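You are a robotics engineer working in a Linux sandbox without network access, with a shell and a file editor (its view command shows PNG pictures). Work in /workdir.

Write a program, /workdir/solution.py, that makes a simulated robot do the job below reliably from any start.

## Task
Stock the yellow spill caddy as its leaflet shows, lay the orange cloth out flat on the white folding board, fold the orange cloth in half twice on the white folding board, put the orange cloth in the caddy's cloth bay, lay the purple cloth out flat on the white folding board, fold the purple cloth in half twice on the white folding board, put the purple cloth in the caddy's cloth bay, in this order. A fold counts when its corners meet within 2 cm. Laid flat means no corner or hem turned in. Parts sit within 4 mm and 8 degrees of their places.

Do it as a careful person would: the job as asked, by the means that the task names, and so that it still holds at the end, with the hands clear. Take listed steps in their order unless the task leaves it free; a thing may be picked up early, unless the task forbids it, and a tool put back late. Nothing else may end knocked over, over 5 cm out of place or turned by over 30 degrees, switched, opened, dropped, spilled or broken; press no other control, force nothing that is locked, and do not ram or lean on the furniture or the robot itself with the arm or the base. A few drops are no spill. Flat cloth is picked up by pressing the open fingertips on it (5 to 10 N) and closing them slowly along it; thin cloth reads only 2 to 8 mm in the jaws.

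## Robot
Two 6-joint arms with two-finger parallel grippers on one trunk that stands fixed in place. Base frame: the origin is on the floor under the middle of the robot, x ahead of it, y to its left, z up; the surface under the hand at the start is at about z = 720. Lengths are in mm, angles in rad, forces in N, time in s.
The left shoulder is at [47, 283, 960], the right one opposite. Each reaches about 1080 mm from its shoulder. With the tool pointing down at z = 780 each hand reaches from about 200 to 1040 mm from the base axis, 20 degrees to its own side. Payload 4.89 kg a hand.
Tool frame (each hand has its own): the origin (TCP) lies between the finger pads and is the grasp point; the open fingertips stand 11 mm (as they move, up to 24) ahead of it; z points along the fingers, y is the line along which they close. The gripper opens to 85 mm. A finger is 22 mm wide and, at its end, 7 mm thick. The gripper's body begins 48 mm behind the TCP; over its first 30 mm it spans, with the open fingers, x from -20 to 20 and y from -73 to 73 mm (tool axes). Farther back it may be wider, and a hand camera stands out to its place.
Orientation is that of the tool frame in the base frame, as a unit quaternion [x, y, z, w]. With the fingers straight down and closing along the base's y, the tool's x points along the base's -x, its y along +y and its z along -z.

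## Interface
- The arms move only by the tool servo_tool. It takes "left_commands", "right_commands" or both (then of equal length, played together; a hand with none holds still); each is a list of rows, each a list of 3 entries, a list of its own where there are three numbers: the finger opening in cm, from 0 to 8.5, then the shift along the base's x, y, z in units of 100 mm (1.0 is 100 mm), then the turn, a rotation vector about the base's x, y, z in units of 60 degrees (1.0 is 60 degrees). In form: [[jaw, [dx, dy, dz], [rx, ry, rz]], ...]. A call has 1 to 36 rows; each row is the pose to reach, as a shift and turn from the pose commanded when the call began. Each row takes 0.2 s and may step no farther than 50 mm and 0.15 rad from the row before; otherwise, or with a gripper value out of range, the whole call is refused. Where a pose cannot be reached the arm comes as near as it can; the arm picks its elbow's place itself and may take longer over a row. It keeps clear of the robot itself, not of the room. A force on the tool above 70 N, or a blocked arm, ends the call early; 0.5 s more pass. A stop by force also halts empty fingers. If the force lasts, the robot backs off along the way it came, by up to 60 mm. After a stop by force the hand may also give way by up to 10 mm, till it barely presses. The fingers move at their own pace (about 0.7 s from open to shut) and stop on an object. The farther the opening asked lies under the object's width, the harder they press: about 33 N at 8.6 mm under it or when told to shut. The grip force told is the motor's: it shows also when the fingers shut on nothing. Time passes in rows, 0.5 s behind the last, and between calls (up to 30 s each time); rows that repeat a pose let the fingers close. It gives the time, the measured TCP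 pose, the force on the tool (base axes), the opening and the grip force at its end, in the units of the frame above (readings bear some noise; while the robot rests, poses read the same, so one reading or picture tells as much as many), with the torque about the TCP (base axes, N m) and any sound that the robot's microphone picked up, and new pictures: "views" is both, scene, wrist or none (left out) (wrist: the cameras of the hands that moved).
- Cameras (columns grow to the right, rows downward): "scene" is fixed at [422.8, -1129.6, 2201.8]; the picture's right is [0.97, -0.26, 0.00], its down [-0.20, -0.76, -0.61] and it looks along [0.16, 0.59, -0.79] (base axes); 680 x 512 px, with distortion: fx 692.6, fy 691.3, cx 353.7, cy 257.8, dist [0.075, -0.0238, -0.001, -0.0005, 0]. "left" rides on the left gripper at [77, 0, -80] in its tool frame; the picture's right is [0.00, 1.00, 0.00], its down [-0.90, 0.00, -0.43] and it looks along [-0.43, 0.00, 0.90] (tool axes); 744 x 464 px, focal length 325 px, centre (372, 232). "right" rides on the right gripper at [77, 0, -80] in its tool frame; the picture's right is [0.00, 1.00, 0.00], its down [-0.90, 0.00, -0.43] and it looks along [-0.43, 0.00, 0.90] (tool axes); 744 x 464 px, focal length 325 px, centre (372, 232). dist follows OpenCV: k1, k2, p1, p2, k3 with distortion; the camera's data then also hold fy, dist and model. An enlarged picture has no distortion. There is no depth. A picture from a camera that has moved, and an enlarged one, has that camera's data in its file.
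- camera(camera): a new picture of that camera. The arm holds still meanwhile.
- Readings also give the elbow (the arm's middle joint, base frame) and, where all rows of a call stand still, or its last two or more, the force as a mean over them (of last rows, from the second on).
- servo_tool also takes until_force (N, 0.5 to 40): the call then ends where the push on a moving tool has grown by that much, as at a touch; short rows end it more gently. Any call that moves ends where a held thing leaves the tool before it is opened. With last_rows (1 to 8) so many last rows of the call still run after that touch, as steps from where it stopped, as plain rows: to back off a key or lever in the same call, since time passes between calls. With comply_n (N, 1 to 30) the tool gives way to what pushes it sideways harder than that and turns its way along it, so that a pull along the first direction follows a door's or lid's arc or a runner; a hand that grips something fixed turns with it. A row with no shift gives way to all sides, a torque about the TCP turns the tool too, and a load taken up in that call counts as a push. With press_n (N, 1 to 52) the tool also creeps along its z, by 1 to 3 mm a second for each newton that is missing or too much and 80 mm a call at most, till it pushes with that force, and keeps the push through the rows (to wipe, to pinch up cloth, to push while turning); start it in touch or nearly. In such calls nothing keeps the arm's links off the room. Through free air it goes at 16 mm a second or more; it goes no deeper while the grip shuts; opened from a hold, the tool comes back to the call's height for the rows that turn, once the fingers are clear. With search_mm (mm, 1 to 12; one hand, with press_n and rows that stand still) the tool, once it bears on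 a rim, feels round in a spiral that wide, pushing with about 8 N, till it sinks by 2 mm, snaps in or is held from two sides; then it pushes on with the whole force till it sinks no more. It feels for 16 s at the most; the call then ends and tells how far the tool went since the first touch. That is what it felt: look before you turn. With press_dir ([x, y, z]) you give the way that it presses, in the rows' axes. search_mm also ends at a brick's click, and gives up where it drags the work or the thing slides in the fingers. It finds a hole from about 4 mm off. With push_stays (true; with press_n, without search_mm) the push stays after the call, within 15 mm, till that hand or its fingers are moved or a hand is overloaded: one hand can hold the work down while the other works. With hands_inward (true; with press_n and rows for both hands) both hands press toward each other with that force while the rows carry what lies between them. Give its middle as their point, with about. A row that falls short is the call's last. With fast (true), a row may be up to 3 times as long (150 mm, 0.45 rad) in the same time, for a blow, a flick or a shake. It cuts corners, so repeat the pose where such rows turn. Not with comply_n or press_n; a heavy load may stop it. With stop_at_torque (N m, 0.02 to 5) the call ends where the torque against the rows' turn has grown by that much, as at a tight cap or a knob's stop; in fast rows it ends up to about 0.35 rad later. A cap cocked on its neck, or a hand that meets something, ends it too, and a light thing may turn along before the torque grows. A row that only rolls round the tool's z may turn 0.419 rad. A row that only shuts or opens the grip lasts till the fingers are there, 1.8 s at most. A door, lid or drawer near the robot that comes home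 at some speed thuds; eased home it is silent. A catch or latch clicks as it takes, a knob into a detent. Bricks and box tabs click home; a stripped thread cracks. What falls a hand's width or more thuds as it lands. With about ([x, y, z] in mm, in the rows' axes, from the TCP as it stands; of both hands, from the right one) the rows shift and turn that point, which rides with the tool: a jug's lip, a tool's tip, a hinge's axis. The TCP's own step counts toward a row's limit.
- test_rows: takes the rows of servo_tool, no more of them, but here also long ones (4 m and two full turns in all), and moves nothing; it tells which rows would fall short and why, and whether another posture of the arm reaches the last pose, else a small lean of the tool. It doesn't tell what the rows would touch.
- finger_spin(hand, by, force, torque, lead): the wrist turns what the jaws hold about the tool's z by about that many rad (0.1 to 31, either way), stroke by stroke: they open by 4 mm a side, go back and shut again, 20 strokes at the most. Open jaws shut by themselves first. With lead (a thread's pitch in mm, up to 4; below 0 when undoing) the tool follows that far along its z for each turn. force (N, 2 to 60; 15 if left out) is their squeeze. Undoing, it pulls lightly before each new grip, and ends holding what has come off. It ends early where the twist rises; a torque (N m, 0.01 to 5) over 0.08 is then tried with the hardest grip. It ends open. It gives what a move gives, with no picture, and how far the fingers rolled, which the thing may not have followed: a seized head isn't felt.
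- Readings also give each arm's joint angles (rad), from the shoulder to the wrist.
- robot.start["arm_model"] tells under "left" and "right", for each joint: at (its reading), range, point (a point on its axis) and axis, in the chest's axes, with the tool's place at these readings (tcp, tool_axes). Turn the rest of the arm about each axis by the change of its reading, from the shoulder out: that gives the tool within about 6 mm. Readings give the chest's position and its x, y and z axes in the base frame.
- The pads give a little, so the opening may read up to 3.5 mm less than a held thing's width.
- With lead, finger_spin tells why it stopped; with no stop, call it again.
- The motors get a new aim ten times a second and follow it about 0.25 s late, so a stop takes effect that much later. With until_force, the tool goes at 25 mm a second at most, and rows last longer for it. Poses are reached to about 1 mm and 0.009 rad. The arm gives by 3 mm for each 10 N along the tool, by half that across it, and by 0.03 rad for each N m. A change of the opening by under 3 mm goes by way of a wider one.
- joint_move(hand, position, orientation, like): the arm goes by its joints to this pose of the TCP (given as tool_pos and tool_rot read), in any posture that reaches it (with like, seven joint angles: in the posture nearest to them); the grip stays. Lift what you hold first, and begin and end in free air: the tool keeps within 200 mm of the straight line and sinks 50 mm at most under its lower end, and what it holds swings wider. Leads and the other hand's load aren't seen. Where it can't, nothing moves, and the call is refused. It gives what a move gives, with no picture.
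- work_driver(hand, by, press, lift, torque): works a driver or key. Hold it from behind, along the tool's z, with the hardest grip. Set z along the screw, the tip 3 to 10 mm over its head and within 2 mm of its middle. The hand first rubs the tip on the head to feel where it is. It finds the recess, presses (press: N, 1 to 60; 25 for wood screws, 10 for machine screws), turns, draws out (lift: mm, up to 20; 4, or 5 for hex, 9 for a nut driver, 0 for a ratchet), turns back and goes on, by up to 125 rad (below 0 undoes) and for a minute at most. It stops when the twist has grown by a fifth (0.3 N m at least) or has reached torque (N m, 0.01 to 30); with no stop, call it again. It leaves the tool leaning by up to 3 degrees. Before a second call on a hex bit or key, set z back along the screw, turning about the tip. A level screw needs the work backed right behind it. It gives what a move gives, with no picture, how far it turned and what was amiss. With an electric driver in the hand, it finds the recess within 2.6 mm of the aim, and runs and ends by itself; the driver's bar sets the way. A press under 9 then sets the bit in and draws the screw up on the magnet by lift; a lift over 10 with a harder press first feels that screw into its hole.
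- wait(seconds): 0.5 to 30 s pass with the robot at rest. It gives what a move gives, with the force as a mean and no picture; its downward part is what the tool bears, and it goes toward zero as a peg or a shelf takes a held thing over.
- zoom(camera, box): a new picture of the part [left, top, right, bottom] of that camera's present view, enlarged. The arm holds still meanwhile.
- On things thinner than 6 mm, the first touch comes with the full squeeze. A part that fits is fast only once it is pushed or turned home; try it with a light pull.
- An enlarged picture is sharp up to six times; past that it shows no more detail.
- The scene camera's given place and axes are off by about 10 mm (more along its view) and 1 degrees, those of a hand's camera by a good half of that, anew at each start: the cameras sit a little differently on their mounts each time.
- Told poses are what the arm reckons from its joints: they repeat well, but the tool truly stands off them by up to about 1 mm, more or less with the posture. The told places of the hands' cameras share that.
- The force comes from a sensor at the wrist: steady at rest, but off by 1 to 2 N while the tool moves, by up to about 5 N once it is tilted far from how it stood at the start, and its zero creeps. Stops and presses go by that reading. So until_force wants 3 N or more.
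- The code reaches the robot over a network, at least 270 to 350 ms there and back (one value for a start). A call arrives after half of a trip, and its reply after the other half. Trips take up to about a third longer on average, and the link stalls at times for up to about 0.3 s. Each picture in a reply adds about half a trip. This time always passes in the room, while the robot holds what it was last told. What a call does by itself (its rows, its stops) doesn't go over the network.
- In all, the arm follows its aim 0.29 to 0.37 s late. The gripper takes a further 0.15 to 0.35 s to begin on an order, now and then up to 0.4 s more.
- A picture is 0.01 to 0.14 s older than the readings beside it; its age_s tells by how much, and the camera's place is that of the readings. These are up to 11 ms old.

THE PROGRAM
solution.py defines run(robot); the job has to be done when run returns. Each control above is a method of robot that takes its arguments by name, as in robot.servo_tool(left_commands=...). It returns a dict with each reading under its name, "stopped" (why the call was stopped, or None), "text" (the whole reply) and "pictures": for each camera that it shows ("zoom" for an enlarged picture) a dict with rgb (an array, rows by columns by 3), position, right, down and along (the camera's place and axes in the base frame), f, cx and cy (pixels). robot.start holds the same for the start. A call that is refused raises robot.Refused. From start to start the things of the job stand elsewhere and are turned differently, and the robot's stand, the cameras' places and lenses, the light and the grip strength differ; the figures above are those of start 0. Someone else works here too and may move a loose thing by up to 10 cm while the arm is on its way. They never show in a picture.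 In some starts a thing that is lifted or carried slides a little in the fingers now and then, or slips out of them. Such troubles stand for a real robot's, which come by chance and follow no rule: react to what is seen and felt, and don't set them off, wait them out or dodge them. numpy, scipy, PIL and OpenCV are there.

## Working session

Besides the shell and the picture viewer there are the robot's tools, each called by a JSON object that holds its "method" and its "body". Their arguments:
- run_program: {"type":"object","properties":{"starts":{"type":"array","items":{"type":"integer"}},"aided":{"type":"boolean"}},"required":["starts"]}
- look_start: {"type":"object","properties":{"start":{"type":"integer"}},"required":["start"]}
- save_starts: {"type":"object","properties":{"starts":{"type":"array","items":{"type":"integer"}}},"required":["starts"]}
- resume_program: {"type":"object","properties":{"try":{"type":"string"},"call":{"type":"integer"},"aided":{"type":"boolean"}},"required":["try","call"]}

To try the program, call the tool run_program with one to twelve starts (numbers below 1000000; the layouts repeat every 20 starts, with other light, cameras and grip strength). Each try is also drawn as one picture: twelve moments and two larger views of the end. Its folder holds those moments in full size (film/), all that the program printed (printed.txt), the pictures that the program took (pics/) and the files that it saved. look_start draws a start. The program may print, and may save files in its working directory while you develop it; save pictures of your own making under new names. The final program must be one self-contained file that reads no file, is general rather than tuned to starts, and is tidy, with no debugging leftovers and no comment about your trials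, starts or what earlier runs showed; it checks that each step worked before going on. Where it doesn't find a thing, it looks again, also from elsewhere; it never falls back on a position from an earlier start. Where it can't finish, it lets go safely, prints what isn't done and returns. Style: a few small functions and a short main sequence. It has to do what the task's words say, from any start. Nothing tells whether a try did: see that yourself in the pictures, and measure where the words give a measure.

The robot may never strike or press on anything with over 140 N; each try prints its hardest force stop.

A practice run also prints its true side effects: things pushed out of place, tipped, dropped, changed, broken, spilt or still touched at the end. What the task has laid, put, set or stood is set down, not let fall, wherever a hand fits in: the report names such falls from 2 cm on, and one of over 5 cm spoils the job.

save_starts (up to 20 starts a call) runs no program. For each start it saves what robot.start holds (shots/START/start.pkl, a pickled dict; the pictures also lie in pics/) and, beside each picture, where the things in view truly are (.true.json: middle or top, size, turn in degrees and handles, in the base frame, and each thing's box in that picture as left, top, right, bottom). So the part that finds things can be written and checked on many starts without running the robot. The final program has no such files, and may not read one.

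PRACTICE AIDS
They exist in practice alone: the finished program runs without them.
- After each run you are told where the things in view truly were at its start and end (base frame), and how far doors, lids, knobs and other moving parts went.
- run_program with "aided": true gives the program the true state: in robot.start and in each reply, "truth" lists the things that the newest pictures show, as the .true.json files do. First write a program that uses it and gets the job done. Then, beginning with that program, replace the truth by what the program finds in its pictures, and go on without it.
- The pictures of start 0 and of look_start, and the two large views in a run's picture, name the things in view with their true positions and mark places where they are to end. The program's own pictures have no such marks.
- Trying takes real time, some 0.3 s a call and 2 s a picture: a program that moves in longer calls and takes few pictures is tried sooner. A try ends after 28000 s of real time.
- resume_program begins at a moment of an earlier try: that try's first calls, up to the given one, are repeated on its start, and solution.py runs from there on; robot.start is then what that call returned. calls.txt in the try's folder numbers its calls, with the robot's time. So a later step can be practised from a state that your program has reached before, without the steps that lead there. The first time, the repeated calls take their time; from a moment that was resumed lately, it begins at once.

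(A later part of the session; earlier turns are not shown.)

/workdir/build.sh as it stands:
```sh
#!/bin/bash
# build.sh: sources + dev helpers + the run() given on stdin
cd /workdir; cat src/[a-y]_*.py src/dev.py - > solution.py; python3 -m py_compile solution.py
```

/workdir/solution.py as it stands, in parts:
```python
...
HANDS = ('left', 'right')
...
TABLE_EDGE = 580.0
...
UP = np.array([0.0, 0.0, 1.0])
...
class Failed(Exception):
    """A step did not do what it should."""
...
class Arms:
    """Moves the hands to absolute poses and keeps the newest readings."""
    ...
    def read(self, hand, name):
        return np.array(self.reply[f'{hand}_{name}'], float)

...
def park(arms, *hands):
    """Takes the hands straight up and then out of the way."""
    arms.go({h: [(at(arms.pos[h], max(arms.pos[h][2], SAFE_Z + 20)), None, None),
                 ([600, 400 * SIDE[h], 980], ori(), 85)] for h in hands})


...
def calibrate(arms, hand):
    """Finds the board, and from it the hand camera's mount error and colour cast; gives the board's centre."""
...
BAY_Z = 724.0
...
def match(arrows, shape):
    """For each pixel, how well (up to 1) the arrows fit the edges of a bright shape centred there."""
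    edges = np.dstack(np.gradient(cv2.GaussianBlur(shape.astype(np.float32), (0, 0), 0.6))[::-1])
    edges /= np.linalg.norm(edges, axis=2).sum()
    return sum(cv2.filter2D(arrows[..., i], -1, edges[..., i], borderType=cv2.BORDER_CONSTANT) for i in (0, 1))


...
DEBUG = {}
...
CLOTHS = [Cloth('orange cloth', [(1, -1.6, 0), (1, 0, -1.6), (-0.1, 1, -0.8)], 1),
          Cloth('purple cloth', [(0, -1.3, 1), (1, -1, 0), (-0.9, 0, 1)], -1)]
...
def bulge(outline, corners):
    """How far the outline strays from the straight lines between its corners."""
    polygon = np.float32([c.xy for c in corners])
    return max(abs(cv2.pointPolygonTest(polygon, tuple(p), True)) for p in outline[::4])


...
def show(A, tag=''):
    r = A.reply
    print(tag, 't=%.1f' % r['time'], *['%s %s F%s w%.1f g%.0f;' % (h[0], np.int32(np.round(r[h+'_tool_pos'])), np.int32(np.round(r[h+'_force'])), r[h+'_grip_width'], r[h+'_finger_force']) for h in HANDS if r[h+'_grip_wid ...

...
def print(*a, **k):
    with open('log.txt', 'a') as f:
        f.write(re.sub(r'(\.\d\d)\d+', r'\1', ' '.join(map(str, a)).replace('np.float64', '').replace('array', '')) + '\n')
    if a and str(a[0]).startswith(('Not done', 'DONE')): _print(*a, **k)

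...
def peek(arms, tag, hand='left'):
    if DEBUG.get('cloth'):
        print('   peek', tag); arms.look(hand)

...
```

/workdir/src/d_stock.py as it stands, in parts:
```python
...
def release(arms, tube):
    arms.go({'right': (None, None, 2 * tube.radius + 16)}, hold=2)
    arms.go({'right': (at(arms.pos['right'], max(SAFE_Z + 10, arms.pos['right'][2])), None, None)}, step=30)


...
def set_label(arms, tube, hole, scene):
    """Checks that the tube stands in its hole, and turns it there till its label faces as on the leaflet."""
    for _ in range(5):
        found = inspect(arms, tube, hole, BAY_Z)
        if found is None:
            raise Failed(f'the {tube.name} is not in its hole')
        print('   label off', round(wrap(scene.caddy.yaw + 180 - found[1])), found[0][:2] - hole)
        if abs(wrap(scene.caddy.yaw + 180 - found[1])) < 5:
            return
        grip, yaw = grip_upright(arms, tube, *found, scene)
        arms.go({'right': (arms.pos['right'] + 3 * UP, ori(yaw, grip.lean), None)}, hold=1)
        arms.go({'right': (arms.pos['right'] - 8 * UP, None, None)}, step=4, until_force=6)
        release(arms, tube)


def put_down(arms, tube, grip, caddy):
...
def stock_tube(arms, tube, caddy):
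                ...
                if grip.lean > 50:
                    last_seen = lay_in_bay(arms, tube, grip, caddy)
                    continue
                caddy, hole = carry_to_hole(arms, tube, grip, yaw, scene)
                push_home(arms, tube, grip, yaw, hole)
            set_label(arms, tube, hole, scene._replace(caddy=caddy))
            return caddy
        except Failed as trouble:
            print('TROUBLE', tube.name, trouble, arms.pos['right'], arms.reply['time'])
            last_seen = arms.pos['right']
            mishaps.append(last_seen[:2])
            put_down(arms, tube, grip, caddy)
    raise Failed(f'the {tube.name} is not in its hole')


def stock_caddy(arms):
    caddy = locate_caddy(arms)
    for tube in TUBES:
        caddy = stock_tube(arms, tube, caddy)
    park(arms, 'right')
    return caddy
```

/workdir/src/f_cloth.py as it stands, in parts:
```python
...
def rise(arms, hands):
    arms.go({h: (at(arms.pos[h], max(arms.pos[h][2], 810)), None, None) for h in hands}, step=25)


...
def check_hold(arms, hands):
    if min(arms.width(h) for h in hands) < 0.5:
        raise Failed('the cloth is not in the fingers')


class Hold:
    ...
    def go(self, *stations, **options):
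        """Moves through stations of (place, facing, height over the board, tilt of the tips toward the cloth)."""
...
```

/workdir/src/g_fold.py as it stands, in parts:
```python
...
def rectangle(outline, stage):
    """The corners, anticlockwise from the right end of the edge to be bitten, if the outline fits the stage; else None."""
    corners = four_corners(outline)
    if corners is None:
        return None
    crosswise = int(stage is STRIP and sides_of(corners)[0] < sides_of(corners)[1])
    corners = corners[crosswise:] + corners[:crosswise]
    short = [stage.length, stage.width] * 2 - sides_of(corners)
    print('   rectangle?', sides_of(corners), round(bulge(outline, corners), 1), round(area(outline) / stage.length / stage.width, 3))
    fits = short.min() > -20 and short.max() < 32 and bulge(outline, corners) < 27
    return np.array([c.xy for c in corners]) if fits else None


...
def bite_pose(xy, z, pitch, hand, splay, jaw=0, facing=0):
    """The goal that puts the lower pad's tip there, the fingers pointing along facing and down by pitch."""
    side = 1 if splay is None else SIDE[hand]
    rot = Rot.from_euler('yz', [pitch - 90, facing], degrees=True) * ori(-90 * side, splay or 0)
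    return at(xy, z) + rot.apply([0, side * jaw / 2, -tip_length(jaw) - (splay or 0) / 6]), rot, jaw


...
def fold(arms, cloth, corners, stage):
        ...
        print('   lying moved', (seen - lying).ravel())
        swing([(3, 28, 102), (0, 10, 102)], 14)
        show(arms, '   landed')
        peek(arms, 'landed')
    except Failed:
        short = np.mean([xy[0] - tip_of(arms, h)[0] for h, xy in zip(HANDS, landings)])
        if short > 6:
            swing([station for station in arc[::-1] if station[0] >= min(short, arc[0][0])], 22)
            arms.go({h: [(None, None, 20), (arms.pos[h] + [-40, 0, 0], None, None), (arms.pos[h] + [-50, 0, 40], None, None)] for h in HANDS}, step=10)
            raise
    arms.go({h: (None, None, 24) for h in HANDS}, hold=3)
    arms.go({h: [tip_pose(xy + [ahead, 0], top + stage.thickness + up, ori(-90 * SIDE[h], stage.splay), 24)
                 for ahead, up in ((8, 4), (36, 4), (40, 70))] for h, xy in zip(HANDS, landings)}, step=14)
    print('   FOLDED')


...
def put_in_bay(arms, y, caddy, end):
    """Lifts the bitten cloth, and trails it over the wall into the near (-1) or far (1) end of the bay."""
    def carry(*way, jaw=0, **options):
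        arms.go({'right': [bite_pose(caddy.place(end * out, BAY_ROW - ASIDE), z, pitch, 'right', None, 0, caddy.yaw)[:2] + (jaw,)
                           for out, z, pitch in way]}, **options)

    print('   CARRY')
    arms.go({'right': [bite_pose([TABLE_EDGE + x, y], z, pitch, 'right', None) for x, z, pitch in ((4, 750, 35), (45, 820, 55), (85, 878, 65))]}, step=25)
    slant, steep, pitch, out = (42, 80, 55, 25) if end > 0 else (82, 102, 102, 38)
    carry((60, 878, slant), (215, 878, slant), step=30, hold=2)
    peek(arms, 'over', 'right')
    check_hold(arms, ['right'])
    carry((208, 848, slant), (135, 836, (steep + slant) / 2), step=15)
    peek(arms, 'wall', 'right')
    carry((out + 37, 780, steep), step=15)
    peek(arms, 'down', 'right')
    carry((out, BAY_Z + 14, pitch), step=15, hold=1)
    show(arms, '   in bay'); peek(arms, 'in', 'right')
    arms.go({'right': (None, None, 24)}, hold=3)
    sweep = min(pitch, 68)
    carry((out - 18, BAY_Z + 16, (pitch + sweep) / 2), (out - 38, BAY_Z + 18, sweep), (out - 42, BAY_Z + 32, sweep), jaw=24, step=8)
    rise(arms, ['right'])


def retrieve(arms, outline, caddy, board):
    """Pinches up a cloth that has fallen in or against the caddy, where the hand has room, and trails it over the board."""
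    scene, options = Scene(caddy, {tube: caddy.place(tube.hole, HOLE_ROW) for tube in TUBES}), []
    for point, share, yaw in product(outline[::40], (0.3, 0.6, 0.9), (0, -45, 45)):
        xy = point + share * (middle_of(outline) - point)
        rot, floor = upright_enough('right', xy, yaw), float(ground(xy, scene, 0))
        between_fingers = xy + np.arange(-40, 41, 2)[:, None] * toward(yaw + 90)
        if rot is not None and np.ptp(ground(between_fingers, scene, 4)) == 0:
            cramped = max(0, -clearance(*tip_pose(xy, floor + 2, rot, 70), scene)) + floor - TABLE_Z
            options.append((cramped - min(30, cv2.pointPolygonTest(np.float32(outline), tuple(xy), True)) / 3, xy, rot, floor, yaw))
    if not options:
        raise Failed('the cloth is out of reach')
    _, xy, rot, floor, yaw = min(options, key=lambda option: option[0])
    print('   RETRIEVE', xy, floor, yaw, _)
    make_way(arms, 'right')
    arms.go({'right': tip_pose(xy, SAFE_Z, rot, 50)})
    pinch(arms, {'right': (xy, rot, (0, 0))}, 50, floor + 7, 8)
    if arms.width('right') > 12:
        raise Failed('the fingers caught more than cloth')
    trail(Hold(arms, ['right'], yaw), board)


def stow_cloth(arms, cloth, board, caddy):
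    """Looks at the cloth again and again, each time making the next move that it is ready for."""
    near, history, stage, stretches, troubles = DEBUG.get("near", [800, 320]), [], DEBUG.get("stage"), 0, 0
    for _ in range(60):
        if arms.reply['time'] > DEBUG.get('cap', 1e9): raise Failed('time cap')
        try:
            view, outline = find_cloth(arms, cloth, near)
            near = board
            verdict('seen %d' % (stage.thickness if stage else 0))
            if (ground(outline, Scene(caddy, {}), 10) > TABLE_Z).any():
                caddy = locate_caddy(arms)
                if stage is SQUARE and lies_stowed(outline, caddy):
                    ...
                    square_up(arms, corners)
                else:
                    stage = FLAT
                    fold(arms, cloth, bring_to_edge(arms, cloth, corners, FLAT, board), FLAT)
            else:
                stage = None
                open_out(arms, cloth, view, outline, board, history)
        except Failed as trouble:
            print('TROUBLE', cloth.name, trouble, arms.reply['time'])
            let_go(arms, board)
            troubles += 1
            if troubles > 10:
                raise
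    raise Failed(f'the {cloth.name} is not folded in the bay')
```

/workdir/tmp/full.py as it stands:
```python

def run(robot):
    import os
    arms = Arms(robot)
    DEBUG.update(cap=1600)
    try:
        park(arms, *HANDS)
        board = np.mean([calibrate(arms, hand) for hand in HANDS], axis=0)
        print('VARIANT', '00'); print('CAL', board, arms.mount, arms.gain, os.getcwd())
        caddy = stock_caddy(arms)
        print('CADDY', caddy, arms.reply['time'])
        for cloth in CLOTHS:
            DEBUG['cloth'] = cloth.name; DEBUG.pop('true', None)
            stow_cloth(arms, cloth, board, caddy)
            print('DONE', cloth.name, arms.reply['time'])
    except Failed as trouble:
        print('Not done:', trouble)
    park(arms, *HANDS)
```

View /workdir/tmp/m.png

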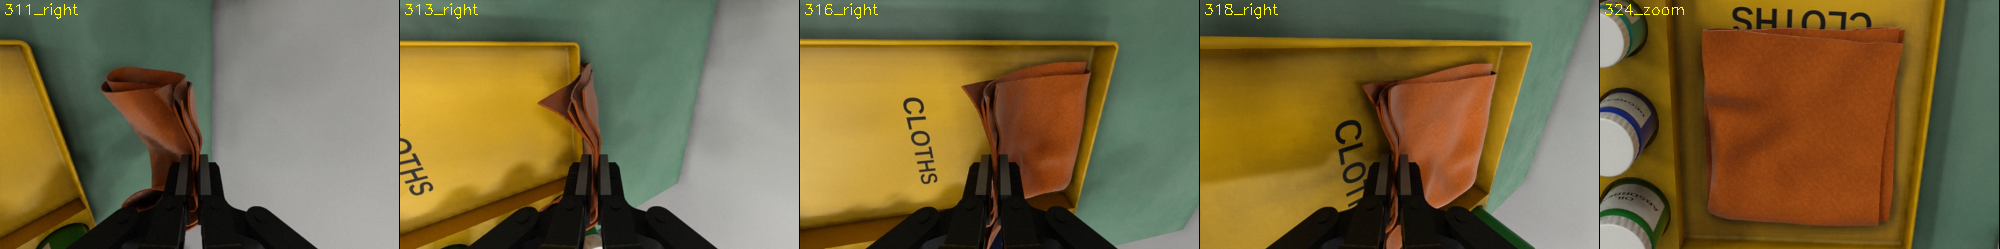

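```bash
cd /workdir && cp -r src old/src_1152 && python3 - <<'E'
import re
def sub(p,*pairs):
    s=open(p).read()
    for a,b in pairs:
        assert s.count(a)==1,(p,a,s.count(a))
        s=s.replace(a,b)
    open(p,'w').write(s)
s=open('src/g_fold.py').read()
a=s.index("    slant, steep, pitch, out = (42")
b=s.index("def retrieve")
sub('src/g_fold.py',(s[a:b],"""    carry((60, 878, slant), (215, 878, slant), step=30, hold=3)
    peek(arms, 'over', 'right')
    check_hold(arms, ['right'])
    carry((208, 848, slant), (135, 836, (steep + slant) / 2), step=15, hold=2)
    peek(arms, 'wall', 'right')
    carry((last + 37, 780, steep), step=15, hold=2)
    peek(arms, 'down', 'right')
    carry((last, BAY_Z + 14, level), step=15, hold=1)
    show(arms, '   in bay'); peek(arms, 'in', 'right')
    arms.go({'right': (None, None, 24)}, hold=3)
    carry((last - 18, BAY_Z + 16, (level + sweep) / 2), (last - 38, BAY_Z + 18, sweep), (last - 42, BAY_Z + 32, sweep), jaw=24, step=8)
    rise(arms, ['right'])


"""),
("""    arms.go({'right': [bite_pose([TABLE_EDGE + x, y], z, pitch, 'right', None) for x, z, pitch in ((4, 750, 35), (45, 820, 55), (85, 878, 65))]}, step=25)
""","""    # The fingers' pitch over the wall, on the way down, at the landing, and as they sweep the bitten edge flat.
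    slant, steep, level, sweep = (42, 80, 55, 55) if end > 0 else (82, 102, 102, 68)
    last = 29 if end > 0 else 38
    arms.go({'right': [bite_pose([TABLE_EDGE + x, y], z, pitch, 'right', None)
                       for x, z, pitch in ((4, 750, 35), (45, 820, 55), (85, 878, 65))]}, step=25)
"""),
("""    near, history, stage, stretches, troubles = DEBUG.get("near", [800, 320]), [], DEBUG.get("stage"), 0, 0
""","""    near, history, stage, stretches, troubles = [800, 320], [], None, 0, 0
    DEBUG['x'] = near, stage = DEBUG.get('near', near), DEBUG.get('stage')
"""),
("""            print('TROUBLE', cloth.name, trouble, arms.reply['time'])
""","""            print('TROUBLE', cloth.name, trouble, arms.reply['time'])
            print(f'Setback: {trouble}.')
"""),
("""            arms.go({h: [(None, None, 20), (arms.pos[h] + [-40, 0, 0], None, None), (arms.pos[h] + [-50, 0, 40], None, None)] for h in HANDS}, step=10)
""","""            arms.go({h: [(arms.pos[h] + shift, None, 20) for shift in ([0, 0, 0], [-40, 0, 0], [-50, 0, 40])] for h in HANDS}, step=10)
"""),
("""    print('   RETRIEVE', xy, floor, yaw, _)""","""    print('   RETRIEVE', xy, floor, yaw)"""),
)
sub('src/f_cloth.py',("""round(bulge(outline, corners), 1),
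          [(round""","""round(bulge(outline, corners), 1), [(round"""))
sub('src/d_stock.py',("""            print('TROUBLE', tube.name, trouble, arms.pos['right'], arms.reply['time'])
""","""            print('TROUBLE', tube.name, trouble, arms.pos['right'], arms.reply['time'])
            print(f'Setback: {trouble}.')
"""),
("""        arms.go({'right': (arms.pos['right'] - 8 * UP, None, None)}, step=4, until_force=6)
        release(arms, tube)
""","""        arms.go({'right': (arms.pos['right'] - 8 * UP, None, None)}, step=4, until_force=6)
        release(arms, tube)
    raise Failed(f'the label of the {tube.name} does not face as on the leaflet')
"""))
open('tmp/main.py','w').write('''

# ---------------------------------------------------------------- the job

def run(robot):
    arms = Arms(robot)
    to_do = ['stock the caddy'] + [f'lay out, fold and stow the {cloth.name}' for cloth in CLOTHS]
    try:
        park(arms, *HANDS)
        board = np.mean([calibrate(arms, hand) for hand in HANDS], axis=0)
        caddy = stock_caddy(arms)
        print('Done:', to_do.pop(0))
        for cloth in CLOTHS:
            stow_cloth(arms, cloth, board, caddy)
            print('Done:', to_do.pop(0))
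    except Failed as trouble:
        print(f'Stopped, because {trouble}. Not done:', '; '.join(to_do))
    with suppress(Failed):
        park(arms, *HANDS)
''')
open('final.py','w').write('''import glob,re
text=''.join(open(f).read() for f in sorted(glob.glob('/workdir/src/[a-y]_*.py')) if 'dev' not in f)+open('/workdir/tmp/main.py').read()
drop=re.compile(r"\\s*(print\\('   |print\\('TROUBLE|show\\(|peek\\(|\\[peek|verdict\\(|DEBUG|if arms.reply\\['time'\\] > DEBUG)")
text=''.join(l for l in text.splitlines(True) if not drop.match(l))
assert not re.search(r'DEBUG|peek|verdict|show\\(',text)
compile(text,'solution.py','exec')
open('/workdir/solution.py','w').write(text)
''')
E
./build.sh < tmp/full.py && python3 smoke.py | tail -5; python3 final.py; wc solution.py; grep -n "print" solution.py; awk 'length>140' solution.py; python3 -m pyflakes solution.py; head -30 runs/082_start81/calls.txt | cut -c1-250; cat smoke.py | head -60
```

```text
DONE orange cloth 276.00000000000006
DONE purple cloth 405.4
smoke ok 410 [('left', 'go', 'pinch_corners', 'stretch', (850, 0, 850)), ('right', 'go', 'go', 'stretch', (650, 50, 1100)), ('right', 'go', 'go', 'stretch', (650, 100, 1100)), ('right', 'go', 'go', 'stretch', (700, 50, 1050)), ('right', 'go', 'go', 'stretch', (700, 50, 1100)), ('right', 'go', 'pinch_corners', 'stretch', (850, -100, 850)), ('right', 'go', 'pinch_corners', 'stretch', (900, -100, 800)), ('right', 'go', 'rise', 'stretch', (900, -100, 750)), ('right', 'go', 'rise', 'stretch', (900, -100, 800))]
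 1506  9933 75847 solution.py
794:            print(f'Setback: {trouble}.')
1482:            print(f'Setback: {trouble}.')
1499:        print('Done:', to_do.pop(0))
1502:            print('Done:', to_do.pop(0))
1504:        print(f'Stopped, because {trouble}. Not done:', '; '.join(to_do))
    """Grips a lying tube away from the last mishaps, by its cap if it can then be stood up and else by its middle; None if it is boxed in."""
1 2.2 s servo_tool
2 5.8 s servo_tool
3 6.2 s camera
4 9.1 s servo_tool
5 9.4 s camera
6 12.4 s servo_tool
7 12.8 s camera
8 17.0 s servo_tool
9 17.4 s camera
10 20.6 s servo_tool
11 20.9 s camera
12 24.7 s servo_tool
13 28.2 s servo_tool
14 28.6 s camera
15 31.4 s servo_tool
16 31.8 s camera
17 34.8 s servo_tool
18 35.1 s camera
19 39.3 s servo_tool
20 39.6 s camera
21 42.8 s servo_tool
22 43.1 s camera
23 47.0 s servo_tool
24 50.6 s servo_tool
25 51.0 s camera
26 54.6 s servo_tool
27 55.0 s camera
28 58.3 s servo_tool
29 58.7 s camera
30 62.0 s servo_tool
"""Runs solution.py on a kinematic mock with a scripted cloth, to catch Python errors and bad rows."""
import os, sys, pickle, builtins, dis, types, numpy as np, cv2
from scipy.spatial.transform import Rotation as Rot
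os.chdir('/workdir/tmp'); open('log.txt','w').close()
G={}; code=compile(open('/workdir/solution.py').read(),'solution.py','exec'); exec(code,G)
def names(c):
    for i in dis.get_instructions(c):
        if i.opname in('LOAD_GLOBAL',) and i.argval not in G and not hasattr(builtins,i.argval): print('UNDEFINED',i.argval,c.co_name)
    for k in c.co_consts:
        if isinstance(k,types.CodeType): names(k)
names(code)
class Mock:
    class Refused(Exception): pass
    def __init__(s):
        s.start=pickle.load(open('/workdir/shots/4/start.pkl','rb')); s.r={k:v for k,v in s.start.items() if k not in('pictures','truth')}; s.r['stopped']=None; s.r['text']=''; s.rows=0
    def servo_tool(s,**k):
        for h in('left','right'):
            C=k.get(h+'_commands')
            if not C: continue
            p0=np.array(s.r[h+'_tool_pos']); R0=Rot.from_quat(s.r[h+'_tool_rot']); p,R=p0,R0; assert len(C)<=36
            for j,d,w in C:
                q,Q=p0+np.array(d)*100,Rot.from_rotvec(np.array(w)*np.pi/3)*R0
                assert np.linalg.norm(q-p)<=50 and (Q*R.inv()).magnitude()<=0.15 and 0<=j<=8.5,(h,q,p,(Q*R.inv()).magnitude(),j)
                st,roll=G['posture'](h,q,Q)
                if st>803 or abs(roll)>171: s.warn.add((h,sys._getframe(3).f_code.co_name,sys._getframe(4).f_code.co_name,'stretch' if st>803 else 'roll',tuple(np.int32(q//50*50).tolist())))
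                p,R=q,Q
            s.r.update({h+'_tool_pos':p.tolist(),h+'_tool_rot':R.as_quat().tolist(),h+'_grip_width':max(3.6,j*10),h+'_finger_force':30*(j==0)})
        s.r['time']+=0.2*len(C or k['left_commands'])+0.9
        return dict(s.r)
    warn=set()
    def camera(s,camera,box=None):
        R=Rot.from_quat(s.r[camera+'_tool_rot']); pic=dict(s.start['pictures'][camera])
        pic.update(position=np.array(s.r[camera+'_tool_pos'])+R.apply([77,0,-80]),right=R.apply([0,1,0]),down=R.apply([-.903,0,-.43]),along=R.apply([-.43,0,.903]))
        return {'pictures':{camera:pic,'zoom':pic}}
    zoom=camera
def ring(P):
    P=np.array(P,float); return np.vstack([np.linspace(a,b,int(np.linalg.norm(b-a)),endpoint=False) for a,b in zip(P,np.roll(P,-1,0))])
def rect(c,a,b,yaw=0):
    u,v=G['toward'](yaw),G['toward'](yaw+90); return ring([np.array(c)+i*a/2*u+j*b/2*v for i,j in((-1,-1),(1,-1),(1,1),(-1,1))])
exec(open('/workdir/tmp/script.py').read())
m=Mock(); G['run'](m); print('smoke ok',round(m.r['time']),sorted(m.warn))
python3.13: No module named pyflakes
```

```bash
cd /workdir && sed -i 's/    """Grips a lying tube away from the last mishaps, by its cap if it can then be stood up and else by its middle; None if it is boxed in."""/    """Grips a lying tube away from the last mishaps; gives the grip, or None if the tube is boxed in.\n\n    It is taken by its cap if it can then be stood up, and else by its middle.\n    """/' src/d_stock.py && python3 final.py && cat tmp/script.py | head -30; sed -i "s/^G={}; code/G={'DEBUG':{}}; code/" smoke.py; python3 smoke.py | cut -c1-200; python3 - <<'E'
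import ast,re
src=open('/workdir/solution.py').read(); t=ast.parse(src)
names=[n.name for n in t.body if isinstance(n,(ast.FunctionDef,ast.ClassDef))]+[x.id for n in t.body if isinstance(n,ast.Assign) for x in n.targets]+[a.asname or a.name for n in t.body if isinstance(n,(ast.Import,ast.ImportFrom)) for a in n.names]
print([n for n in names if len(re.findall(r'\b'+n+r'\b',src))<2])
for f in ast.walk(t):
    if isinstance(f,ast.FunctionDef):
        st={x.id for x in ast.walk(f) if isinstance(x,ast.Name) and isinstance(x.ctx,ast.Store)}|{a.arg for a in f.args.args}; ld={x.id for x in ast.walk(f) if isinstance(x,ast.Name) and isinstance(x.ctx,ast.Load)}
        if st-ld-{'_'}: print(f.name,st-ld)
E
```

```text
seq=[ring([[621,398],[640,230],[700,200],[790,245],[800,330],[745,402]]),ring([[590,340],[690,110],[780,190],[850,250],[840,380]]),ring([[650,130],[640,0],[700,-100],[880,-100],[870,160]]),
rect([790,88],275,275,10),ring([[652,-110],[928,-100],[928,175],[652,165]]),rect([790,28],275,275),rect([703,28],275,275),rect([765,30],138,277),rect([704,30],277,138),rect([765,30],138,138),rect([634.5,30],138,138),rect([970,-368],138,138,-2)]
seq+=[seq[-9].copy()]+[s.copy() for s in seq[-7:-1]]+[rect([810,-363],138,138,-2)]
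def fc(arms,*a):
    if not seq: G['DEBUG']['cap']=0; return None,rect([810,-363],138,138,-2)
    return None,seq.pop(0)
G['find_cloth']=fc
G['corner_near']=lambda view,cloth,c,*w: c._replace()
G['doubt']=lambda v,o,c: max(c.angle-90,0)/15
G['calibrate']=lambda *a: np.array([785.,30])
G['stock_caddy']=G['locate_caddy']=lambda *a: G['Caddy'](np.array([891.,-396]),-2.)
def es(arms,cloth,places,stage):
    G['along_edge'](arms,places,stage,(75,85,60,50),hold=1); return np.array([559. if stage is G['SQUARE'] else 563.]*len(places))
G['edge_seen']=es
seq[2:2]=[ring([[700,-330],[800,-350],[820,-230],[720,-220]]),ring([[785,-150],[880,0],[860,80],[725,170],[700,0]])]
_lp=G['likely_pairs']; G['likely_pairs']=lambda o,r: [] if abs(o[0][1]+150)<1 else _lp(o,r)
Done: stock the caddy
Done: lay out, fold and stow the orange cloth
Done: lay out, fold and stow the purple cloth
smoke ok 410 [('left', 'go', 'pinch_corners', 'stretch', (850, 0, 850)), ('right', 'go', 'go', 'stretch', (650, 50, 1100)), ('right', 'go', 'go', 'stretch', (650, 100, 1100)), ('right', 'go', 'go', 's
[]
shows {'self'}
```

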